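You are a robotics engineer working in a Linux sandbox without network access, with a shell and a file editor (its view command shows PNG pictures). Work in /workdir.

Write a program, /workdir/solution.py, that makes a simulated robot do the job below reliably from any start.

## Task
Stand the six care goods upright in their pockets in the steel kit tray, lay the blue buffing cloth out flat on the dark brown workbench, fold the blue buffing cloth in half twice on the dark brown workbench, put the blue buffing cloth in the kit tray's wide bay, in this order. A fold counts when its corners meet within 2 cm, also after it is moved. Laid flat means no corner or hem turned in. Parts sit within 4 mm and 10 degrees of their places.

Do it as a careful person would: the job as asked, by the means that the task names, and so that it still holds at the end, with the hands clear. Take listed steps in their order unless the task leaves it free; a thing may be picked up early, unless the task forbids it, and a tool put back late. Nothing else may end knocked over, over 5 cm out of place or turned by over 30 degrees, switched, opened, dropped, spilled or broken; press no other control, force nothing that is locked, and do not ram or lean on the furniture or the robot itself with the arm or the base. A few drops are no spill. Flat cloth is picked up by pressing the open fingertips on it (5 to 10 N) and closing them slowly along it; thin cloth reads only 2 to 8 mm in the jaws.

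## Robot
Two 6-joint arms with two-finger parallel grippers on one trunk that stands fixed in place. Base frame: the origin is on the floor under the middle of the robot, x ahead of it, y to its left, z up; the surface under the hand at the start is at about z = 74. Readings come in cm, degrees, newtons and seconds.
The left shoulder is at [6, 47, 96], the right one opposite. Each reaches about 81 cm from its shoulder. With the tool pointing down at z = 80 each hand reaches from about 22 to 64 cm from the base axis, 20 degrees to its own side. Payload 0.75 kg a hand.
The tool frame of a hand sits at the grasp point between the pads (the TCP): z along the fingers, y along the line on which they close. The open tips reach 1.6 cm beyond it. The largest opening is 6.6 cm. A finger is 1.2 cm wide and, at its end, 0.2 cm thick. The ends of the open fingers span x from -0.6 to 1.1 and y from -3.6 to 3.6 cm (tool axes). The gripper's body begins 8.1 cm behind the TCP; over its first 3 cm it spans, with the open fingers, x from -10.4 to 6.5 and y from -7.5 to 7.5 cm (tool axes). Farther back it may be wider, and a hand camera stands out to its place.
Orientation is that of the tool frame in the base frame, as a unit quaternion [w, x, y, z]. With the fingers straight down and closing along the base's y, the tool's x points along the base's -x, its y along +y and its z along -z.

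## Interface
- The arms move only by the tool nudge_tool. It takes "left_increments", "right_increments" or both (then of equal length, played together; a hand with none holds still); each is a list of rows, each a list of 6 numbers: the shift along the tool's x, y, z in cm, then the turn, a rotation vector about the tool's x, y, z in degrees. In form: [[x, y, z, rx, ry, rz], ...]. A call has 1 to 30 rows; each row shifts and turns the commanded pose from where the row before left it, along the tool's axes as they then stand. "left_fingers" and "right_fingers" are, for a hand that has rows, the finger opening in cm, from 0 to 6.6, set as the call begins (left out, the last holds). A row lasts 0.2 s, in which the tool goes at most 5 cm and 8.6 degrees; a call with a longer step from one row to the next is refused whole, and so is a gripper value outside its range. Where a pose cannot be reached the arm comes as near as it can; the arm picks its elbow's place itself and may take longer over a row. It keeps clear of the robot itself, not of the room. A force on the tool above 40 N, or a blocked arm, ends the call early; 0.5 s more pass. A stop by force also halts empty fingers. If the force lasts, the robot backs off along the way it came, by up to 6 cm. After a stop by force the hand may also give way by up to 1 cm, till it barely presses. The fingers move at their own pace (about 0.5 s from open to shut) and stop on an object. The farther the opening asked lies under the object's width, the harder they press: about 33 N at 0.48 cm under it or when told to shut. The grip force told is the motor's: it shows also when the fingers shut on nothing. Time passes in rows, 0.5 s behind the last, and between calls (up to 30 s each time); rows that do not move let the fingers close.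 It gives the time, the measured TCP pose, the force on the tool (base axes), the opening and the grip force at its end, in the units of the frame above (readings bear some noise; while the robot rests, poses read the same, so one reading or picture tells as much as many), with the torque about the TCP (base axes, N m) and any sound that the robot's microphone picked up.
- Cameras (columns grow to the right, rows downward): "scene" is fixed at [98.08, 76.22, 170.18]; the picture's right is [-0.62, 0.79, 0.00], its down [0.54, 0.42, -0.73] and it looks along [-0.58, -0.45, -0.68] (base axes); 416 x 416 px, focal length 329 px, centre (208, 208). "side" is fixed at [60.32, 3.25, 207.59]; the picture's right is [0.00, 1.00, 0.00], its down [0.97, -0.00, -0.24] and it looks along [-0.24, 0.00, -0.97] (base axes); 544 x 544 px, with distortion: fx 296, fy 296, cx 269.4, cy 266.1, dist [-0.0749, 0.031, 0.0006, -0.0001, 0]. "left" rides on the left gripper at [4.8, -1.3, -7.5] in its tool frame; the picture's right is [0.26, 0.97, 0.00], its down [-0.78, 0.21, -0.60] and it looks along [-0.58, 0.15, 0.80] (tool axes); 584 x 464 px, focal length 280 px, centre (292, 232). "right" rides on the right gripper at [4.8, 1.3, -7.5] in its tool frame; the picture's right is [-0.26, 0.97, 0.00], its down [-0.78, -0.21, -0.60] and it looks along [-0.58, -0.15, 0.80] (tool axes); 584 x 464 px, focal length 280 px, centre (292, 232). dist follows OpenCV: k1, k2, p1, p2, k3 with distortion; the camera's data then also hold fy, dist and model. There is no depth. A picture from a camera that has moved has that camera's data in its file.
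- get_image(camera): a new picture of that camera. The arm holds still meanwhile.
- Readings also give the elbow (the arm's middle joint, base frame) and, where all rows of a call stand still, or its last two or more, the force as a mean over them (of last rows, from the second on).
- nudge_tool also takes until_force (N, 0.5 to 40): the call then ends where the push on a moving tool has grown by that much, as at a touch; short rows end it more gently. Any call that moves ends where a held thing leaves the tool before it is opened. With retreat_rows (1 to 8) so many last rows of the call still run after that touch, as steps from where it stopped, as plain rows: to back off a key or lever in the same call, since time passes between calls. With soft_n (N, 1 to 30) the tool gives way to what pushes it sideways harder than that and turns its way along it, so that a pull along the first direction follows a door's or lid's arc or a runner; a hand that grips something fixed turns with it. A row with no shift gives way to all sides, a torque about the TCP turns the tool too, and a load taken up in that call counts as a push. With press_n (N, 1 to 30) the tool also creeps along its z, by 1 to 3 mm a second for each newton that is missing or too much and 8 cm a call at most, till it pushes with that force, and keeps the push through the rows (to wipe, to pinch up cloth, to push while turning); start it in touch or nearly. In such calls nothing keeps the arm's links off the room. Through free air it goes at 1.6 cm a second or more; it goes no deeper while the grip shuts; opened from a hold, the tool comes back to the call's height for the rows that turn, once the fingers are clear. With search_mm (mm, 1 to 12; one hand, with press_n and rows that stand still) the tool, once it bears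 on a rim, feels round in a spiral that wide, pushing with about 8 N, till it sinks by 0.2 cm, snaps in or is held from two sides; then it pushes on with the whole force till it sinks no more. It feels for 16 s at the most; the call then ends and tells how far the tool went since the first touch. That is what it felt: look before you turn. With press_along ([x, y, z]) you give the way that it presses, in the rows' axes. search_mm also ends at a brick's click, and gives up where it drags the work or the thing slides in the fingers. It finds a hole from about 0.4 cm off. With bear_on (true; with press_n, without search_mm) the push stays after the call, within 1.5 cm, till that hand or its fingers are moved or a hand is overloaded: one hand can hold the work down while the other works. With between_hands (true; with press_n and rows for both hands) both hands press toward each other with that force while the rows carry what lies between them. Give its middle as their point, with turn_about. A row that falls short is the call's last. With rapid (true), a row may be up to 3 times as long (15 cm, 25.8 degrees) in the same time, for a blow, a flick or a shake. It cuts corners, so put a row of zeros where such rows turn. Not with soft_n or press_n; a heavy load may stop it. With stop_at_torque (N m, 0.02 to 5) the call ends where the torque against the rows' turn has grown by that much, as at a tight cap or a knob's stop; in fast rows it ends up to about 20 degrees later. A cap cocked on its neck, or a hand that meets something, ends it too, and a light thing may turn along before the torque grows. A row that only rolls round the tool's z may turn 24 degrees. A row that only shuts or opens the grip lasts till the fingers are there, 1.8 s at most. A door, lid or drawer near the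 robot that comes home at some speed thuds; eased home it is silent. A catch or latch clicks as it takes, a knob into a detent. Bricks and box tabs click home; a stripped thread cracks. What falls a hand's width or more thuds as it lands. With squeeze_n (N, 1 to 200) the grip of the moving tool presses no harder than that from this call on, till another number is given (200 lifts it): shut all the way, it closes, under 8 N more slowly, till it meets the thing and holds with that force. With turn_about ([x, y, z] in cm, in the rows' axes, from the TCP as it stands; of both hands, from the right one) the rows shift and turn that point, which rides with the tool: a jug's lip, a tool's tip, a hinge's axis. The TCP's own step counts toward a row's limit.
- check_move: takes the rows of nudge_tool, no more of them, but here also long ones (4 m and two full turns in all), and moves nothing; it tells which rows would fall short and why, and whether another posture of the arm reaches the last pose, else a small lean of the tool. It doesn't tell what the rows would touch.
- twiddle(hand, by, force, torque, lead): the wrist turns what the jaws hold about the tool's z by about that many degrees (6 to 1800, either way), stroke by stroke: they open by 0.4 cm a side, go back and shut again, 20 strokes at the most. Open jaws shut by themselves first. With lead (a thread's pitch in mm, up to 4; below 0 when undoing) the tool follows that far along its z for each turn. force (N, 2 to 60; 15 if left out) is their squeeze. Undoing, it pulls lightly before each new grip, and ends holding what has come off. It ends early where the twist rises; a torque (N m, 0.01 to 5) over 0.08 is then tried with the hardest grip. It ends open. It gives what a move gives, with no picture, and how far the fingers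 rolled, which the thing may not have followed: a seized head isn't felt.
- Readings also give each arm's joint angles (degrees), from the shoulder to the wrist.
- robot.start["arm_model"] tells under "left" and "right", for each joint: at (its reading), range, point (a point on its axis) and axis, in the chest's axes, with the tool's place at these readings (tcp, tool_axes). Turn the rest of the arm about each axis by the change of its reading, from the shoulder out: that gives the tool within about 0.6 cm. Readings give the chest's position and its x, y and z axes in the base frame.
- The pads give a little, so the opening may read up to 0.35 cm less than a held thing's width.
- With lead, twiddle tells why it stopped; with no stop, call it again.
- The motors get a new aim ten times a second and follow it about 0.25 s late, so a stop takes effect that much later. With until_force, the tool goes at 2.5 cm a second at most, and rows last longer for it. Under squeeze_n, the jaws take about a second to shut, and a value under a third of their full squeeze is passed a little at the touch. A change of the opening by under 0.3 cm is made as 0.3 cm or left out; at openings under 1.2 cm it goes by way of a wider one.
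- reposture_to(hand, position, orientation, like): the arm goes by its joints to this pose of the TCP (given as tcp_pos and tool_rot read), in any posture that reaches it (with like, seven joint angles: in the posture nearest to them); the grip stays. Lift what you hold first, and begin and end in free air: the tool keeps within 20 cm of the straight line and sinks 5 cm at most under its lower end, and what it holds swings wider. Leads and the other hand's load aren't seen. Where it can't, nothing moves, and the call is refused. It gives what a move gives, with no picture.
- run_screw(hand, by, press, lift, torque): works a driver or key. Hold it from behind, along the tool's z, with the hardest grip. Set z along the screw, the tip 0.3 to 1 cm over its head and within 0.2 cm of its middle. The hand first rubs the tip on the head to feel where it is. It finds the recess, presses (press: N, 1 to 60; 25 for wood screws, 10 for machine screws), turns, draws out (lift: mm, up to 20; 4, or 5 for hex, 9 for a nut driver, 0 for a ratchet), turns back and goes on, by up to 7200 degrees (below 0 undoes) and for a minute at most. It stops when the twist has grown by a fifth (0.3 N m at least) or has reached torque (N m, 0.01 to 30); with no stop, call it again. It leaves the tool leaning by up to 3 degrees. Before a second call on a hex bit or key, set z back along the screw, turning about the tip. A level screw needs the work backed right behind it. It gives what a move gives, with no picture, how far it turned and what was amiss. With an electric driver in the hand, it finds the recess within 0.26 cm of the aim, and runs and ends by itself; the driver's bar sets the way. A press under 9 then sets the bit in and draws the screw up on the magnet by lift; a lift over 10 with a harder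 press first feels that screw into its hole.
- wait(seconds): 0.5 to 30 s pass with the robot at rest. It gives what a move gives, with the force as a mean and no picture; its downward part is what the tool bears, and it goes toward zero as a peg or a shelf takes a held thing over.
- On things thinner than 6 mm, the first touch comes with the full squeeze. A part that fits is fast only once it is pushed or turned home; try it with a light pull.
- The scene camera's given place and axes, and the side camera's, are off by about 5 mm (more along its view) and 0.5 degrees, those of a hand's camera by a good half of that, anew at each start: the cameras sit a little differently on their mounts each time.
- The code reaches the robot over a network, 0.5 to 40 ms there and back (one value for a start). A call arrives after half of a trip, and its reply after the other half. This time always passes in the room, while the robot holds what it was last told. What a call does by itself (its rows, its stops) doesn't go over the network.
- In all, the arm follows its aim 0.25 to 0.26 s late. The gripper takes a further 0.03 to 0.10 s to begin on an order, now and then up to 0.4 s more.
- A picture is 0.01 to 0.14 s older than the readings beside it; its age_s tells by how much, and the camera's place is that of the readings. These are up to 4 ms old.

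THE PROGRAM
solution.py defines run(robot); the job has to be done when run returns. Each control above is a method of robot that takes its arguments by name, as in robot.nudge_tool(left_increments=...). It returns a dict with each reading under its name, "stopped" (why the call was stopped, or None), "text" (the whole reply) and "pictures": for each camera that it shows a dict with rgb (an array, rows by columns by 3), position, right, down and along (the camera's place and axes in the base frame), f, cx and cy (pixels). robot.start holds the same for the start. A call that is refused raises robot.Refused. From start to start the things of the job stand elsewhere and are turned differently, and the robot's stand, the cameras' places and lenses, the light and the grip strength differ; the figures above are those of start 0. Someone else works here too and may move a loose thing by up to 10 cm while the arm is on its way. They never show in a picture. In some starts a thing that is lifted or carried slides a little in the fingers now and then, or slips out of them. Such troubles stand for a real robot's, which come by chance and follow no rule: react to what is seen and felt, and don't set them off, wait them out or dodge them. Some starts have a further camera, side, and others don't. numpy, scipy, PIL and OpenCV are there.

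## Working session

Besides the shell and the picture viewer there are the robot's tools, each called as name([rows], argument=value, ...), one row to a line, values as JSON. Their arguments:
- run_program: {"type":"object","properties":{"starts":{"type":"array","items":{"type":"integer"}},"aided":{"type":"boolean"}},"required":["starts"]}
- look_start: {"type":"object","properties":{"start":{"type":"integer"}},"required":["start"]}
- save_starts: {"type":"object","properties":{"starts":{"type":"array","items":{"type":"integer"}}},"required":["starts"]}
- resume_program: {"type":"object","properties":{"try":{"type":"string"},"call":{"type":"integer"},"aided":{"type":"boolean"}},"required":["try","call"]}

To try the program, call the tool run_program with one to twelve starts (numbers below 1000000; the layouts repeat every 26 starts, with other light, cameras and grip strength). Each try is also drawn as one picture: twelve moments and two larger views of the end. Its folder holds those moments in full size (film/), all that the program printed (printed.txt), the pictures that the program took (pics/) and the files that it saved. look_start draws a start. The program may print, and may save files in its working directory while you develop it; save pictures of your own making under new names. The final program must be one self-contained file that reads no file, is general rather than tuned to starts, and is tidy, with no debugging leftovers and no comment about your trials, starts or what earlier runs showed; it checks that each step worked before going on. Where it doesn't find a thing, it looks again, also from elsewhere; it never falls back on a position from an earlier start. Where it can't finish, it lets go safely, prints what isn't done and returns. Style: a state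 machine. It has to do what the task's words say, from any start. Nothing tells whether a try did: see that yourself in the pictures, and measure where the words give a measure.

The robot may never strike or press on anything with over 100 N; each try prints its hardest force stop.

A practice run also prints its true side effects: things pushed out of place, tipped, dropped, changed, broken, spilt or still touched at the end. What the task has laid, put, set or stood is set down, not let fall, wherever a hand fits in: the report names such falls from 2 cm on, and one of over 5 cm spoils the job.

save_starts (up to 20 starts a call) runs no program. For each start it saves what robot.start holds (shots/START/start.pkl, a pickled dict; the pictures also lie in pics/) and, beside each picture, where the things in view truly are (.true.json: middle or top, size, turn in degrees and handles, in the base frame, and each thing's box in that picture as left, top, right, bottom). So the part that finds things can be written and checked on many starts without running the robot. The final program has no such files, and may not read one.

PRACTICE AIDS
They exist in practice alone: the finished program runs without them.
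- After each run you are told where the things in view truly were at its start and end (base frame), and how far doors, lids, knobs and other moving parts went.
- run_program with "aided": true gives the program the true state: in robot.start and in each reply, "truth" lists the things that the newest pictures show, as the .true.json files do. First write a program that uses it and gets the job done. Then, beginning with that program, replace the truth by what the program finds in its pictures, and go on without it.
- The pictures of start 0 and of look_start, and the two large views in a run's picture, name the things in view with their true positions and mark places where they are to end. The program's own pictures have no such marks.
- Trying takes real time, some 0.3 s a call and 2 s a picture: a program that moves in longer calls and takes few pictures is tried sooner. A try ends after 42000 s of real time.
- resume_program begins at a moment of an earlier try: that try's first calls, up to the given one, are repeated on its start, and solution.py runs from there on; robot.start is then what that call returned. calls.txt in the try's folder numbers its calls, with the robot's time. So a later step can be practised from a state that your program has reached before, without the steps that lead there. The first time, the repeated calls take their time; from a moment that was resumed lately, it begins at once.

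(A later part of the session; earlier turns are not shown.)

View /workdir/v/a.jpg

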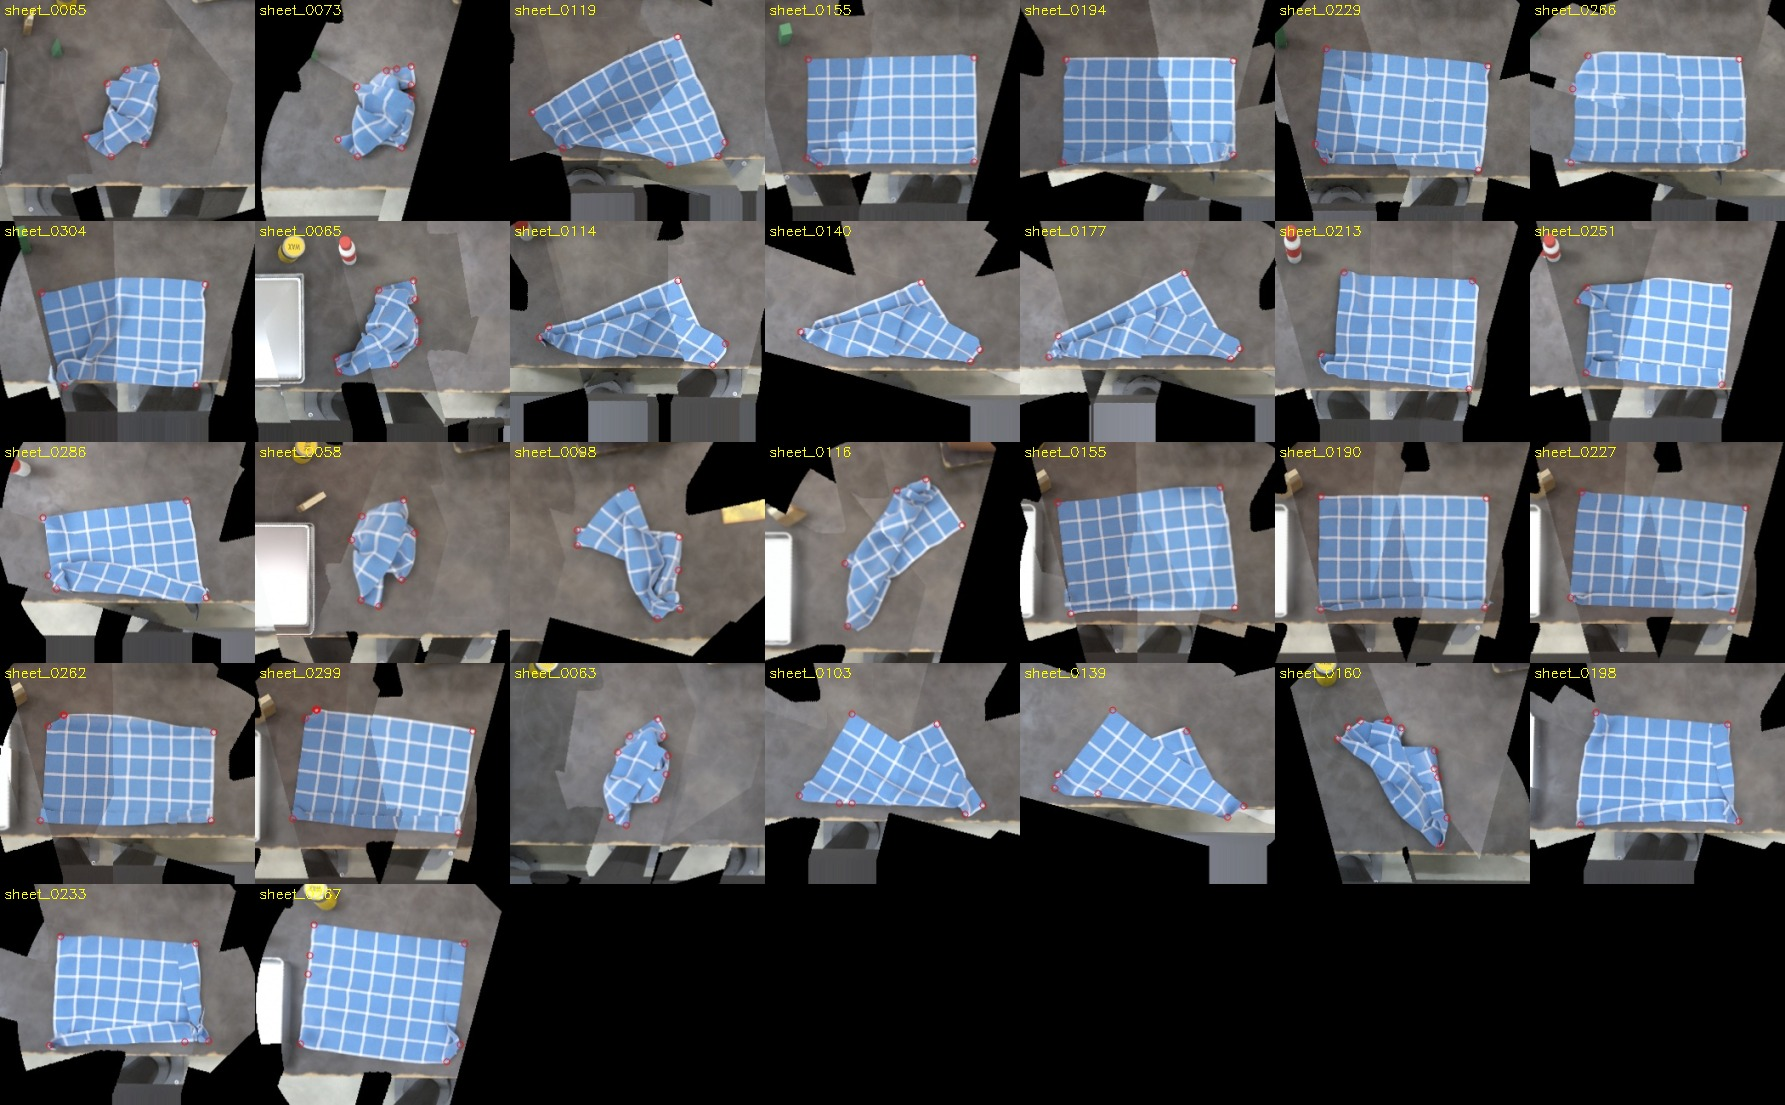

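```bash
cd /workdir && wc -l src/*.py && cat opts.txt && cat src/k_cloth.py
```

```text
   181 src/a_base.py
   192 src/b_cam.py
   370 src/c_arm.py
   289 src/d_tray.py
    36 src/dev.py
    86 src/dev2.py
   130 src/dev3.py
   224 src/e_goods.py
   350 src/f_plan.py
   133 src/g_sheet.py
   319 src/h_hold.py
   273 src/i_lay.py
   384 src/j_job.py
   271 src/k_cloth.py
  3238 total
goods=0,gate=1,once=1,real=1000


class ClothJob(Machine):
    """Lays the cloth out flat, folds it twice and puts it in the tray's bay, looking at it after each step."""

    def __init__(self, job):
        super().__init__()
        self.job, self.body, self.world = job, job.body, job.world
        self.left, self.right = self.arms = job.body.arms
        self.hands = Hands(job.body, job.world)
        self.lookouts, self.sheet, self.done = [], None, []
        self.expected = CLOTH_POINTS[::8, ::8][self.world.to_cloth[::8, ::8] < 2]
        self.open_side = self.open_end = np.zeros(3)

    # looking

    def find_lookouts(self):
        """Joints at which either hand looks down on the bench from high above, each with the view that it would have."""
        self.body.set_fingers(self.arms, OPEN, squeeze_n=200)
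        for arm in self.arms:
            blank = self.body.look(arm)
            for x, y, yaw, lean in itertools.product(range(26, 60, 8), range(-25, 66, 10), (0, -90), (0, 18)):
                q = arm.joints_for(Pose((x, y * arm.sign, 106), pointing_down(yaw * arm.sign, lean)), np.zeros(6))
                if q is not None:
                    view = copy.copy(blank)
                    view.pose = arm.camera_at(q)[0]
                    self.lookouts.append((arm, q, view))

    def survey(self, wanted):
        """Look from above until the wanted points and the cloth's whole outline are charted. Returns the views."""
        sheet, views = Sheet(self.world), []
        for _ in range(12):
            groups = [wanted] if sheet.outline is None else [wanted, sheet.outline[::8], sheet.unseen()[::4]]
            points = np.vstack(groups)
            lacking = lambda shown: over(1, shown / 0.013)
            before = lacking(on_chart(sheet.sharpness, points))
            gains = [over(before, lacking(sharpness(view, points))).sum() * (1 - norm(arm.tool.p - view.pose.p) / 200)
                     for arm, _, view in self.lookouts]
            if max(gains) < (0.5 if len(sheet.unseen()) else 2 + 0.02 * len(wanted)):
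                break
            arm, q, _ = self.lookouts[int(np.argmax(gains))]
            self.body.park(self.body.other(arm))
            self.body.rise(arm)
            self.body.travel(arm, q, fingers=OPEN)
            views.append(self.body.look(arm))
            sheet.add(views[-1])
        self.sheet = sheet
        return views

    def chart_bench(self):
        """Find the cloth, and where the bench has room for it."""
        if not self.lookouts:
            self.find_lookouts()
        self.job.locate_tray()
        wanted = box_points(np.arange(20, 74, 2.5), np.arange(-58, max(self.world.tray.p[1], 20) + 15 * self.attempts["search"], 2.5), (BENCH,))
        views = self.survey(wanted)
        if self.sheet.outline is None:
            if not self.attempt("search", 3):
                return None
            return self.chart_bench
        self.world.chart_rim(views)
        self.world.chart_room(views, self.sheet.mask > 0)
        return self.decide

    def inspect(self):
        self.survey(self.expected)
        return self.chart_bench if self.sheet.outline is None else self.decide

    def lies_as(self, size, off, dent):
        """Whether the cloth fills a rectangle of about that size."""
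        strays = self.sheet.strays(size)
        P('  shape', self.sheet.rectangle()[1], np.round(strays, 2))
        return strays[0] < off and strays[1] < dent

    def decide(self):
        """Go on from the last step whose result the bench shows."""
        self.expected = CLOTH_POINTS[::8, ::8][self.sheet.depth[::8, ::8] > -1]
        CLOTH('decide')
        SHOW(self)
        if self.lies_as(vec(WIDTH, LENGTH), 1.2, 1.2):
            self.done = ["flat"]
            return self.fold_once
        if self.done[-1:] == ["first fold"] and self.lies_as(vec(WIDTH / 2, LENGTH), 1.5, 1.5):
            return self.fold_again
        if self.done[-1:] == ["second fold"] and self.lies_as(vec(WIDTH / 2, LENGTH / 2), 1.8, 2.0):
            return self.stow
        folded_twice, self.done = len(self.done) > 2, []
        return self.pull if folded_twice else self.spread

    def expect(self, lay, depth, length):
        self.expected = lay.frame.apply(box_points(*[np.arange(-size / 2, size / 2, 2.0) for size in (depth, length)], (0,)))

    def make_room(self, state):
        """The hands cannot go on where the cloth lies: begin again with `state`, and shun that place."""
        P('TROUBLE cramped', self.sheet.rectangle()[0].p)
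        self.world.cramped.append(self.sheet.rectangle()[0].p)
        self.done = []
        return state

    # laying it flat

    def take(self, carry, marks, radius):
        """Pinch the cloth with each hand in turn, after a close look at it round a mark. Returns the carry as it is held."""
        pinches = {}
        order = sorted(zip(carry.pinches, marks), key=lambda pair: norm(pair[0].arm.tool.p - pair[0].point))
        self.body.park(self.body.other(order[0][0].arm))
        for pinch, mark in order:
            pinches[pinch.arm] = self.hands.pinch(pinch.shifted(self.hands.sight(self.sheet, pinch, mark, radius)), carry.middle - pinch.point)
        return Carry([pinches[arm] for arm in carry.arms])

    def spread(self):
        """Take the cloth by a long hem if one shows, else by its far ends; stretch it and lay it down trailing."""
        if not self.attempt("spread", 24):
            return None
        world, sheet, hands = self.world, self.sheet, self.hands
        hems = long_hems(sheet) if sheet.area > 0.36 * LENGTH * WIDTH else []
        hems = [entry for entry in hems[:3] if entry[0] < 7]
        P('SPREAD area %.0f' % sheet.area, [(round(d, 1), a[:2].round(), b[:2].round()) for d, a, b in hems[:4]])
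        self.open_side = np.zeros(3)
        plan = next(filter(None, (plan_spreading(world, self.arms, sheet, ends, True) for _, *ends in hems)), None)
        if hems and plan is None:
            self.make_room(None)
        plan = plan or plan_spreading(world, self.arms, sheet, far_ends(sheet), False)
        if plan is None:
            return self.make_room(self.pull)
        P(' plan', plan.ends[0][:2], plan.ends[1][:2], [(p.point[:2], round(p.yaw), p.lean) for p in plan.carry.pinches], 'lay', plan.lay.frame.p[:2], round(heading(plan.lay.frame.R[:, 0])), plan.lay.way, 'hang', plan.lay.hang, 'cost %.1f' % plan.lay.cost)
        carry = self.take(plan.carry, plan.ends, 6.0)
        self.expect(plan.lay, plan.lay.hang + 2, plan.most + 3)
        hands.carry(carry, plan.lay.lifting(carry, plan.least))
        span = hands.stretch(carry, 1.2 if plan.most - plan.least < 10 else 2.2, plan.most)
        hands.carry(carry, [carry.station + vec(0, 0, 0, 0, span - carry.station[4])])
        self.body.wait(1.0)
        hands.carry(carry, plan.lay.lowering(carry, span), 2.0)
        hands.iron(carry)
        hands.let_go(carry, 4.5)
        return self.inspect

    def pull(self):
        """Take the cloth at one end and draw it out long on the open bench."""
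        if not self.attempt("pull", 6):
            return None
        sheet, hands = self.sheet, self.hands
        middle = sheet.outline.mean(0)
        places = sorted(far_ends(sheet) + [tip.place for tip in sheet.tips()],
                        key=lambda place: -norm(place - middle) - (place - middle) @ (self.open_side + self.open_end))
        self.open_side = self.open_end = np.zeros(3)
        plan = plan_pulling(self.world, self.arms, sheet, places + [middle])
        if plan is None:
            raise Trouble("neither hand reaches the cloth")
        P('PULL', plan.ends, plan.carry.arms[0].side, plan.lay.frame.p[:2], plan.lay.way)
        carry = self.take(plan.carry, plan.ends, 6.0)
        self.expect(plan.lay, 40, 24)
        hands.carry(carry, high_lifting(carry, plan.lay))
        hands.carry(carry, plan.lay.lowering(carry, 0), 2.0)
        hands.let_go(carry, 4.5)
        return self.inspect

    # folding it and putting it away

    def fold_once(self):
        """Lift the cloth by the middles of its short hems, so that its halves hang together, and lay it down as a strip."""
        if not self.attempt("first fold", 8):
            return None
        plan = plan_first_fold(self.world, self.arms, self.sheet)
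        if plan is None:
            return self.make_room(self.spread)
        middles, carry, lay = plan
        P('FOLD1', [(p.point[:2], round(p.yaw), p.lean) for p in carry.pinches], 'lay', lay.frame.p[:2], round(heading(lay.frame.R[:, 0])), lay.way, 'cost %.1f' % lay.cost)
        carry = self.take(carry, middles, 17.0)
        span = carry.station[4]
        self.expect(lay, WIDTH / 2 + 3, LENGTH + 3)
        self.hands.carry(carry, lay.lifting(carry, span))
        self.body.wait(1.0)
        self.hands.carry(carry, lay.lowering(carry, span), 2.0)
        self.hands.let_go(carry, 3.0)
        self.done.append("first fold")
        self.open_side = -lay.way * lay.frame.R[:, 0]
        return self.inspect

    def grip_faces(self, grip, thickness):
        """Take a folded cloth by its faces, and check by the fingers' opening that no layer is left out."""
        self.body.park(self.body.other(grip.arm))
        grip = grip.shifted(self.hands.sight(self.sheet, grip.stroke, grip.corner, 6.0))
        self.hands.take_by_faces(grip)
        if not self.hands.holding(grip.arm, thickness):
            self.body.follow({grip.arm: grip.arm.line([grip.sliding_in()[-1]], 1.0, 3)}, grip.GAPE, free=False)
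            self.body.move(grip.arm, [grip.lower_tip(-2.2, 1.2), grip.lying_over()[0]], 1.0, free=False)
            raise Trouble("the fingers do not hold all the layers")
        return grip

    def fold_again(self):
        """Take the strip's right end by its faces and turn it over onto the left end."""
        if not self.attempt("second fold", 12):
            return None
        body, sheet, arm = self.body, self.sheet, self.right
        frame = sheet.rectangle()[0]
        far = np.sign(frame.R[:, 0] @ self.open_side)
        side, corners = far * frame.R[:, 0], [sheet.corner(far, left)[0] for left in (-1, 1)]
        grip = plan_second_fold(self.world, arm, corners, side)
        if grip is None:
            return self.make_room(self.spread)
        P('FOLD2', corners[0][:2], corners[1][:2], grip.facing, grip.askew, grip.stroke.lean)
        body.park(self.left)
        for q in itertools.islice(arm.viewpoints(corners[1], (20, 24, 28), 81), 1):
            body.travel(arm, q, 86, OPEN)
            shift = sheet.offset(body.look(arm), corners[1], 6.0)
            if shift is None:
                raise Trouble("the cloth does not lie as it was seen")
            corners[1] = corners[1] + shift
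        grip = self.grip_faces(grip, 0.195)
        poses = folding_over(grip, corners[1])
        body.move(arm, poses[:5], 2.0, free=False)
        CLOTH('mid', grip)
        body.move(arm, poses[5:], 2.0, free=False)
        P('  end roll', np.degrees(np.arcsin(arm.tool.R[:, 2] @ grip.inward)))
        CLOTH('down', grip)
        body.follow({arm: arm.line([poses[-1].shifted(0.5 * UP)], 1.0, 2)}, 2.0, free=False)
        self.hands.taken_at.clear()
        body.move(arm, leaving(grip, poses[-1], grip.inward), 1.5, free=False)
        CLOTH('free', grip)
        self.done.append("second fold")
        self.open_end = grip.inward
        self.expected = self.expected[(self.expected - frame.p) @ grip.inward > -2]
        return self.inspect

    def stow(self):
        """Take the folded cloth by its faces near its open corner and lay it in the bay."""
        if not self.attempt("stow", 10):
            return None
        body, sheet, world, arm = self.body, self.sheet, self.world, self.left
        self.job.locate_tray()
        frame, size = sheet.rectangle()
        far, left = np.sign(frame.R[:, 0] @ self.open_side), np.sign(frame.R[:, 1] @ self.open_end)
        plan = plan_stowing_cloth(world, arm, sheet.corner(far, left)[0], -left * frame.R[:, 1], far * frame.R[:, 0], size, 5.2)
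        if plan is None:
            return self.make_room(self.pull)
        P('STOW', plan[0].corner[:2], plan[0].facing, plan[0].askew, plan[0].stroke.lean, 'way', plan[1], size)
        grip = self.grip_faces(plan[0], 0.345)
        carrying, laying, withdrawing = stowing(world, grip, size, plan[1])
        body.move(arm, carrying, 2.5, free=False)
        body.wait(1.0)
        CLOTH('hang')
        body.move(arm, laying, 2.0, free=False)
        CLOTH('down')
        body.follow({arm: arm.line([laying[-1].shifted(0.5 * UP)], 1.0, 2)}, 2.0, free=False)
        self.hands.taken_at.clear()
        body.move(arm, withdrawing, 1.5, free=False)
        self.done.append("bay")
        return self.check_bay

    def check_bay(self):
        self.job.locate_tray()
        CLOTH('FINAL')
        EXTRA(self, self.world.tray.apply((BAY, 0, FLOOR)))
        return None

    def recover(self, state, trouble):
        P('TROUBLE', state.__name__, trouble)
        return self.back_off if self.attempt("trouble", 20) else None

    def back_off(self):
        self.hands.put_back()
        return self.inspect


def run(robot):
    job = Job(robot)
    job.run(job.wake)
    cloth = ClothJob(job)
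    cloth.run(cloth.chart_bench)
    job.finish()
```

```bash
cd /workdir && cat src/i_lay.py
```

```text
# ---------------------------------------------------------------- where and how to lay the cloth

def slant(arm, points, ahead=None):
    """Roughly the sine of the lean with which a hand reaches points on the bench, leaning outward or along `ahead`."""
    reach = points[..., :2] - arm.shoulder[:2]
    distance = np.linalg.norm(reach, axis=-1)
    along = distance if ahead is None else np.abs((reach * ahead[..., :2]).sum(-1))
    spare = 55.0 ** 2 - distance ** 2 + along ** 2
    return np.maximum(along - np.sqrt(np.abs(spare)) * np.sign(spare), 0) / 21.6


def over(values, limit):
    return np.maximum(values - limit, 0)


class Berths:
    """The places and headings at which a shape might be laid on the bench, each with its cost.

    In a berth's frame y runs along the shape, to the left, and the hands lay it along x, moving the `way` given by a sign."""

    def __init__(self, world, depth, length, hang):
        grid = np.meshgrid(np.arange(28, 62, 1.5), np.arange(-40, 36, 1.5), np.arange(-36, 37, 6.0), (1, -1), (7.5, 4.0))
        self.x, self.y, self.yaw, self.way, self.drag = (values.ravel() for values in grid)
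        self.world, self.depth, self.hang = world, depth, hang
        self.ahead = np.column_stack([np.cos(np.radians(self.yaw)), np.sin(np.radians(self.yaw))])
        self.left = self.ahead[:, ::-1] * (-1, 1)
        self.end = self.way * (depth / 2 - 0.8)
        self.start = self.end - self.way * (hang + self.drag)
        self.cost = (self.yaw / 40) ** 2 + (7.5 - self.drag) / 3
        across = np.linspace(-length / 2, length / 2, 9)
        room = np.min([on_chart(world.room, self.at(x, y)) for x in np.linspace(-depth / 2, depth / 2, 5) for y in across], 0)
        self.cost += 0.4 * over(3.5, room) ** 2 + 1e3 * (room < 0.8)
        self.keep_clear([self.start], across, 2.0)
        for place in world.cramped:
            self.cost += 2 * np.exp(-(np.hypot(self.x - place[0], self.y - place[1]) / 4) ** 2)

    def at(self, x, y):
        return np.column_stack([self.x, self.y]) + self.ahead * np.reshape(x, (-1, 1)) + self.left * np.reshape(y, (-1, 1))

    def keep_clear(self, xs, ys, margin):
        """Charge for points that come near to what stands on the bench."""
        gap = np.min([on_chart(self.world.to_any, self.at(x, y)) for x in xs for y in ys], 0)
        self.cost += 0.5 * over(margin + 1.5, gap) ** 2 + 1e3 * (gap < margin - 1.5)

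    def mind_bin(self, x, y):
        """Charge for a hand at a point whose body may come near to the bin."""
        self.cost += 0.25 * over(12.5, on_chart(self.world.to_bin, self.at(x, y))) ** 2

    def reach(self, arm, x, y, weight, ahead=None):
        """The cost of a hand's coming to a point."""
        points = self.at(x, y)
        sine = slant(arm, points, ahead)
        return weight * sine ** 2 + 100 * over(sine, 0.72) + over(25.5, points[:, 0]) * min(weight, 4) / 4

    def carried_by(self, arms, span, weight):
        for arm in arms:
            y = arm.sign * span / 2
            self.cost += self.reach(arm, self.start, y, 1.0) + self.reach(arm, self.end, y, weight)
            self.mind_bin(self.end, y)

    def best(self, cost=0.0, count=14):
        """The cheapest berths that differ from each other."""
        cost = self.cost + cost
        for _ in range(count):
            i = cost.argmin()
            if cost[i] > 200:
                return
            frame = Pose(vec(self.x[i], self.y[i], BENCH), about_z(self.yaw[i]))
            yield Lay(frame, self.way[i], self.start[i], self.end[i], self.hang, cost[i])
            near = np.hypot(self.x - self.x[i], self.y - self.y[i]) + np.abs(self.yaw - self.yaw[i]) / 4 < 2.9
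            cost = np.where(near & (self.way == self.way[i]), np.inf, cost)


class Lay(collections.namedtuple("Lay", "frame way start end hang cost")):
    """The hanging cloth is lowered along a slope, so that its lower edge lands first and trails."""

    SHARES = (0.1, 0.25, 0.5, 0.75, 0.9, 1.0)

    def station(self, carry, x, height, span):
        spin = wrap(heading(self.frame.R[:, 1]) - heading(carry.line)) if len(carry.arms) > 1 else 0.0
        return vec(*self.frame.apply((x, 0, height)), spin, span)

    def lifting(self, carry, span):
        start = self.station(carry, self.start, self.hang + 3, span)
        between = carry.station + (start - carry.station) * vec(0.25, 0.25, 0.7, 0.25, 0.0)
        return [carry.station + vec(0, 0, 4, 0, 0), between, start]

    def lowering(self, carry, span):
        return [self.station(carry, self.start + share * (self.end - self.start), 1.2 + (self.hang - 1.2) * (1 - share ** 1.3), span)
                for share in self.SHARES]


def pinches_near(world, sheet, arm, place, hem):
    """The best few pinches near a place on the outline that have both fingertips on the cloth, with their costs.

    Fingers that close along the `hem` leave the least of it to turn over."""
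    centres = place + box_points(*[np.arange(-7, 7, 0.25)] * 2, (0,))
    distances, found = np.linalg.norm(centres - place, axis=1), {90: [], -90: []}
    for askew in np.arange(-90, 90, 22.5):
        closing = about_z(askew) @ hem
        inside = np.min([on_chart(sheet.depth, centres + side * closing) for side in (-SPREAD / 2, 0, SPREAD / 2)], 0)
        far = distances + 100 * (inside < 0.85)
        for facing in found:
            pinch = Pinch(arm, centres[far.argmin()], heading(closing) + facing)
            found[facing].append((pinch.cost(world) + far.min() / 2 + abs(askew) / 60, pinch))
    cost = lambda entry: entry[0]
    return sorted([entry for own in found.values() for entry in sorted(own, key=cost)[:2] if cost(entry) < 50], key=cost)


def pinch_pairs(options, count=8):
    """The best pairs of pinches, from two lists with costs, at which the arms keep clear of each other."""
    pairs = sorted(itertools.product(*options), key=lambda pair: pair[0][0] + pair[1][0])
    apart = lambda a, b: min(arms_apart({a.arm: first, b.arm: second}) for first, second in
                             ((a.joints, b.joints), (a.lookout_joints, b.joints), (a.joints, b.lookout_joints)))
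    return itertools.islice(((a, b) for (_, a), (_, b) in pairs if apart(a, b) > 2.5), count)


def long_hems(sheet):
    """Pairs of the outline's tips that may end a long hem that lies on top, with how doubtful each is, the likeliest first."""
    angle = lambda a, b: np.degrees(np.arccos(np.clip(a @ b, -1, 1)))
    found = []
    for a, b in itertools.combinations(sheet.tips(), 2):
        flaws = [min(abs(angle(*tip.legs) - 90) / 30, 1) + min(over(1.35, tip.bulge) / 0.5, 1)
                 + min(min(angle(leg, unit(other.place - tip.place)) for leg in tip.legs) / 30, 1) for tip, other in ((a, b), (b, a))]
        shortfall = LENGTH - norm(a.place - b.place)
        doubt = 0.6 * sum(flaws) + min(flaws) + max((shortfall / 4.5) ** 2, -shortfall) + 6 * (1 - sheet.alignment(a.place, b.place))
        found.append((doubt, a.place, b.place))
    return sorted(found, key=lambda entry: entry[0])


def far_ends(sheet):
    """The two points of the outline that are the farthest apart."""
    distances = spatial.distance.cdist(sheet.outline, sheet.outline)
    return [sheet.outline[i] for i in np.unravel_index(distances.argmax(), distances.shape)]


Spreading = collections.namedtuple("Spreading", "ends carry lay least most")


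def plan_spreading(world, arms, sheet, ends, is_hem):
    """How to take the cloth at two ends, stretch it and lay it down again, or None.

    Held by a long hem it then lies flat; held by a diagonal, its other two corners show."""
    left, right = arms
    berths = Berths(world, WIDTH, LENGTH, 28.0) if is_hem else Berths(world, 23.5, 47.0, 22.0)
    berths.carried_by(arms, 31.0 if is_hem else 39.0, 3.0)
    if is_hem:
        berths.cost += sum(berths.reach(arm, 0, arm.sign * 17.4, 6.0, berths.left) for arm in arms)
        berths.mind_bin(0, -17.4)
    else:
        berths.cost += np.min([berths.reach(arm, -berths.way * 9.5, arm.sign * 5, 4.0) for arm in arms], 0)
    for ends in sorted((ends, ends[::-1]), key=lambda pair: sum(norm(end - arm.shoulder) ** 2 for end, arm in zip(pair, arms))):
        hem = unit(ends[0] - ends[1])
        leading = np.sign((ends[0] - sheet.outline.mean(0)) @ np.cross(hem, UP))
        for pinches in pinch_pairs([pinches_near(world, sheet, arm, end, hem) for arm, end in zip(arms, ends)]):
            carry = Carry(pinches)
            least, most = (carry.station[4] - 5.0, LENGTH - 4) if is_hem else (max(carry.station[4] - 5.0, 24.0), 43.0)
            for lay in berths.best(2.0 * is_hem * (berths.way != leading), 8):
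                if all(carry.passable(world, lay.lifting(carry, least) + lay.lowering(carry, span)) for span in (least, most)):
                    return Spreading(ends, carry, lay, least, most)
    return None


def plan_pulling(world, arms, sheet, places):
    """How one hand can take the cloth near one of the places and draw it out long across the bench, or None."""
    berths = Berths(world, 30.0, 22.0, 33.0)
    for place in places:
        for arm in sorted(arms, key=lambda arm: norm(place - arm.shoulder)):
            cost = berths.reach(arm, berths.start, 0, 1.0) + berths.reach(arm, berths.end, 0, 3.0) + np.abs(berths.y + 8) / 8
            for _, pinch in pinches_near(world, sheet, arm, place, unit(sheet.outline.mean(0) - place))[:3]:
                carry = Carry([pinch])
                for lay in berths.best(cost, 4):
                    if carry.passable(world, high_lifting(carry, lay) + lay.lowering(carry, 0)):
                        return Spreading([place], carry, lay, 0, 0)
    return None


def high_lifting(carry, lay):
    """Stations that lift the cloth straight up before they take it anywhere."""
    start = lay.station(carry, lay.start, lay.hang + 3, 0)
    return [carry.station + vec(0, 0, lay.hang + 6, 0, 0), start + vec(0, 0, 5, 0, 0), start]


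def face_grips(world, arm, corner, inward, side, inset):
    """The face grips at a corner that a hand has reach and room for, each with its joints when it has shut."""
    for askew, facing in itertools.product((0, 10, -10, 20, -20, 30, -30), (90 * arm.sign, -90 * arm.sign)):
        grip = FaceGrip(arm, corner, inward, side, inset, facing, askew)
        joints = grip.joints_when_shut(world)
        if joints is not None:
            yield grip, joints


def folding_over(grip, corner):
    """The poses that take a strip's gripped end over, in an arc, onto the corner at its other end."""
    along = unit(corner - grip.corner)
    side = unit(grip.side - along * (grip.side @ along))
    half = norm(corner - grip.corner) / 2
    crease, radius = corner - grip.inset * side - half * along, half - 3.4
    poses = [grip.pose(crease + radius * (np.sin(angle) * UP - np.cos(angle) * along) + 0.3 * UP + 0.6 * min(angle / 2.3, 1) * side,
                       np.clip(118 - np.degrees(angle), -33, 45)) for angle in np.radians(np.linspace(35, 160, 11))]
    landing = crease + (radius - 0.35) * along + 0.6 * side
    return poses + [grip.pose(landing - 0.2 * along + 3 * UP, -33), grip.pose(landing + 1.4 * UP, -33)]


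def leaving(grip, tool, outward):
    """The poses in which the opened fingers leave a hem that they have laid down."""
    tip = tool.apply(FINGERTIP)
    return [tool.shifted(1.2 * UP + 3.5 * outward), reaching(grip.arm, tip + 9 * UP + 4 * outward, tool.R)]


def plan_second_fold(world, arm, corners, side, inset=7.0):
    """The grip and the poses with which the right hand folds a strip from one open corner onto the other, or None."""
    for grip, joints in face_grips(world, arm, corners[0], unit(corners[1] - corners[0]), side, inset):
        poses = folding_over(grip, corners[1])
        if abs(grip.askew) <= 10 and passage(world, joints, [[pose] for pose in poses + leaving(grip, poses[-1], grip.inward)]):
            return grip
    return None


def plan_first_fold(world, arms, sheet):
    """How to take the flat cloth by the middles of its short hems and lay it down as a strip, or None."""
    left, right = arms
    frame = sheet.rectangle()[0]
    middles = [(sheet.corner(1, arm.sign)[0] + sheet.corner(-1, arm.sign)[0]) / 2 for arm in arms]
    options = [[(pinch.cost(world), pinch) for facing in (-90, 90)
                for pinch in [Pinch(arm, middle - 2 * arm.sign * frame.R[:, 1], heading(frame.R[:, 0]) + facing * arm.sign, 25.0)]
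                if np.isfinite(pinch.cost(world))] for arm, middle in zip(arms, middles)]
    berths = Berths(world, WIDTH / 2, LENGTH, 14.5)
    berths.carried_by(arms, LENGTH - 4, 6.0)
    end, hem = LENGTH / 2, -berths.way * WIDTH / 4
    wrist = lambda arm, x, y: np.linalg.norm(berths.at(x, y) - arm.shoulder[:2], axis=1)
    berths.cost += 0.15 * over(wrist(right, 0, end + 8.5), 55.5) ** 2 + 0.15 * over(wrist(right, 0, -end - 17), 53) ** 2
    berths.cost += 0.05 * over(wrist(left, hem * 0.3, end + 13), 52) ** 2 + berths.reach(left, hem * 0.3, end - 1.4, 3.0, berths.left)
    berths.cost += 1.5 * (berths.way < 0) + 3 * (berths.drag < 7)
    for sign, offset in ((1, 0.3 * hem), (-1, 0 * hem)):
        berths.keep_clear([offset + x for x in (-6.5, 2, 10.4)], (sign * (end + 10), sign * (end + 15.5)), 1.5)
    for pinches in pinch_pairs(options):
        carry = Carry(pinches)
        for lay in berths.best(count=20):
            side = -lay.way * lay.frame.R[:, 0]
            corners = [lay.frame.apply((0, y, 0)) + side * WIDTH / 4 for y in (-end, end)]
            span = carry.station[4]
            if carry.passable(world, lay.lifting(carry, span) + lay.lowering(carry, span)) \
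                    and plan_second_fold(world, right, corners, side) \
                    and any(face_grips(world, left, corners[1], -lay.frame.R[:, 1], side, 5.0)):
                return middles, carry, lay
    return None


def stowing(world, grip, size, way):
    """The poses that carry the folded cloth from its grip to above the tray's bay, and those that lay it in."""
    along = way * world.tray.R[:, 1]
    spin = wrap(heading(along) - heading(grip.inward))
    side = about_z(spin) @ grip.side
    end = world.tray.apply((BAY, 0, FLOOR)) - (size[1] / 2 - 3.0) * along + (size[0] / 2 - grip.inset - 0.8) * side
    run = 17 * unit(along - 0.25 * side)
    hang, high = size[1] - 1.4, grip.hem - 2 * grip.inward + 29 * UP
    carrying = [grip.pose(grip.hem + 5 * UP, 50), grip.pose(high - 15 * UP, 45), grip.pose(high, 35)]
    carrying += [grip.pose(high + share * flat(end + run - high), 35 * (1 - share), share * spin) for share in np.linspace(0, 1, 7)[1:]]
    laying = [grip.pose(end + run + (hang + 2) * UP, 0, spin)]
    laying += [grip.pose(end + (1 - share) * run + (1.5 + (hang - 1.5) * (1 - share ** 1.3)) * UP, 0, spin) for share in Lay.SHARES]
    return carrying, laying, [grip.pose(end - 1.5 * along + 3.5 * UP, 0, spin), grip.pose(end - 2 * along + 12 * UP, 0, spin)]


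def plan_stowing_cloth(world, arm, corner, inward, side, size, inset):
    """The grip with which the left hand takes the folded cloth and the way that it lies in the bay, or None."""
    for grip, joints in face_grips(world, arm, corner, inward, side, inset):
        for way in sorted((1, -1), key=lambda way: -way * world.tray.R[:, 1] @ inward):
            if passage(world, joints, [[pose] for pose in sum(stowing(world, grip, size, way), [])]):
                return grip, way
    return None
```

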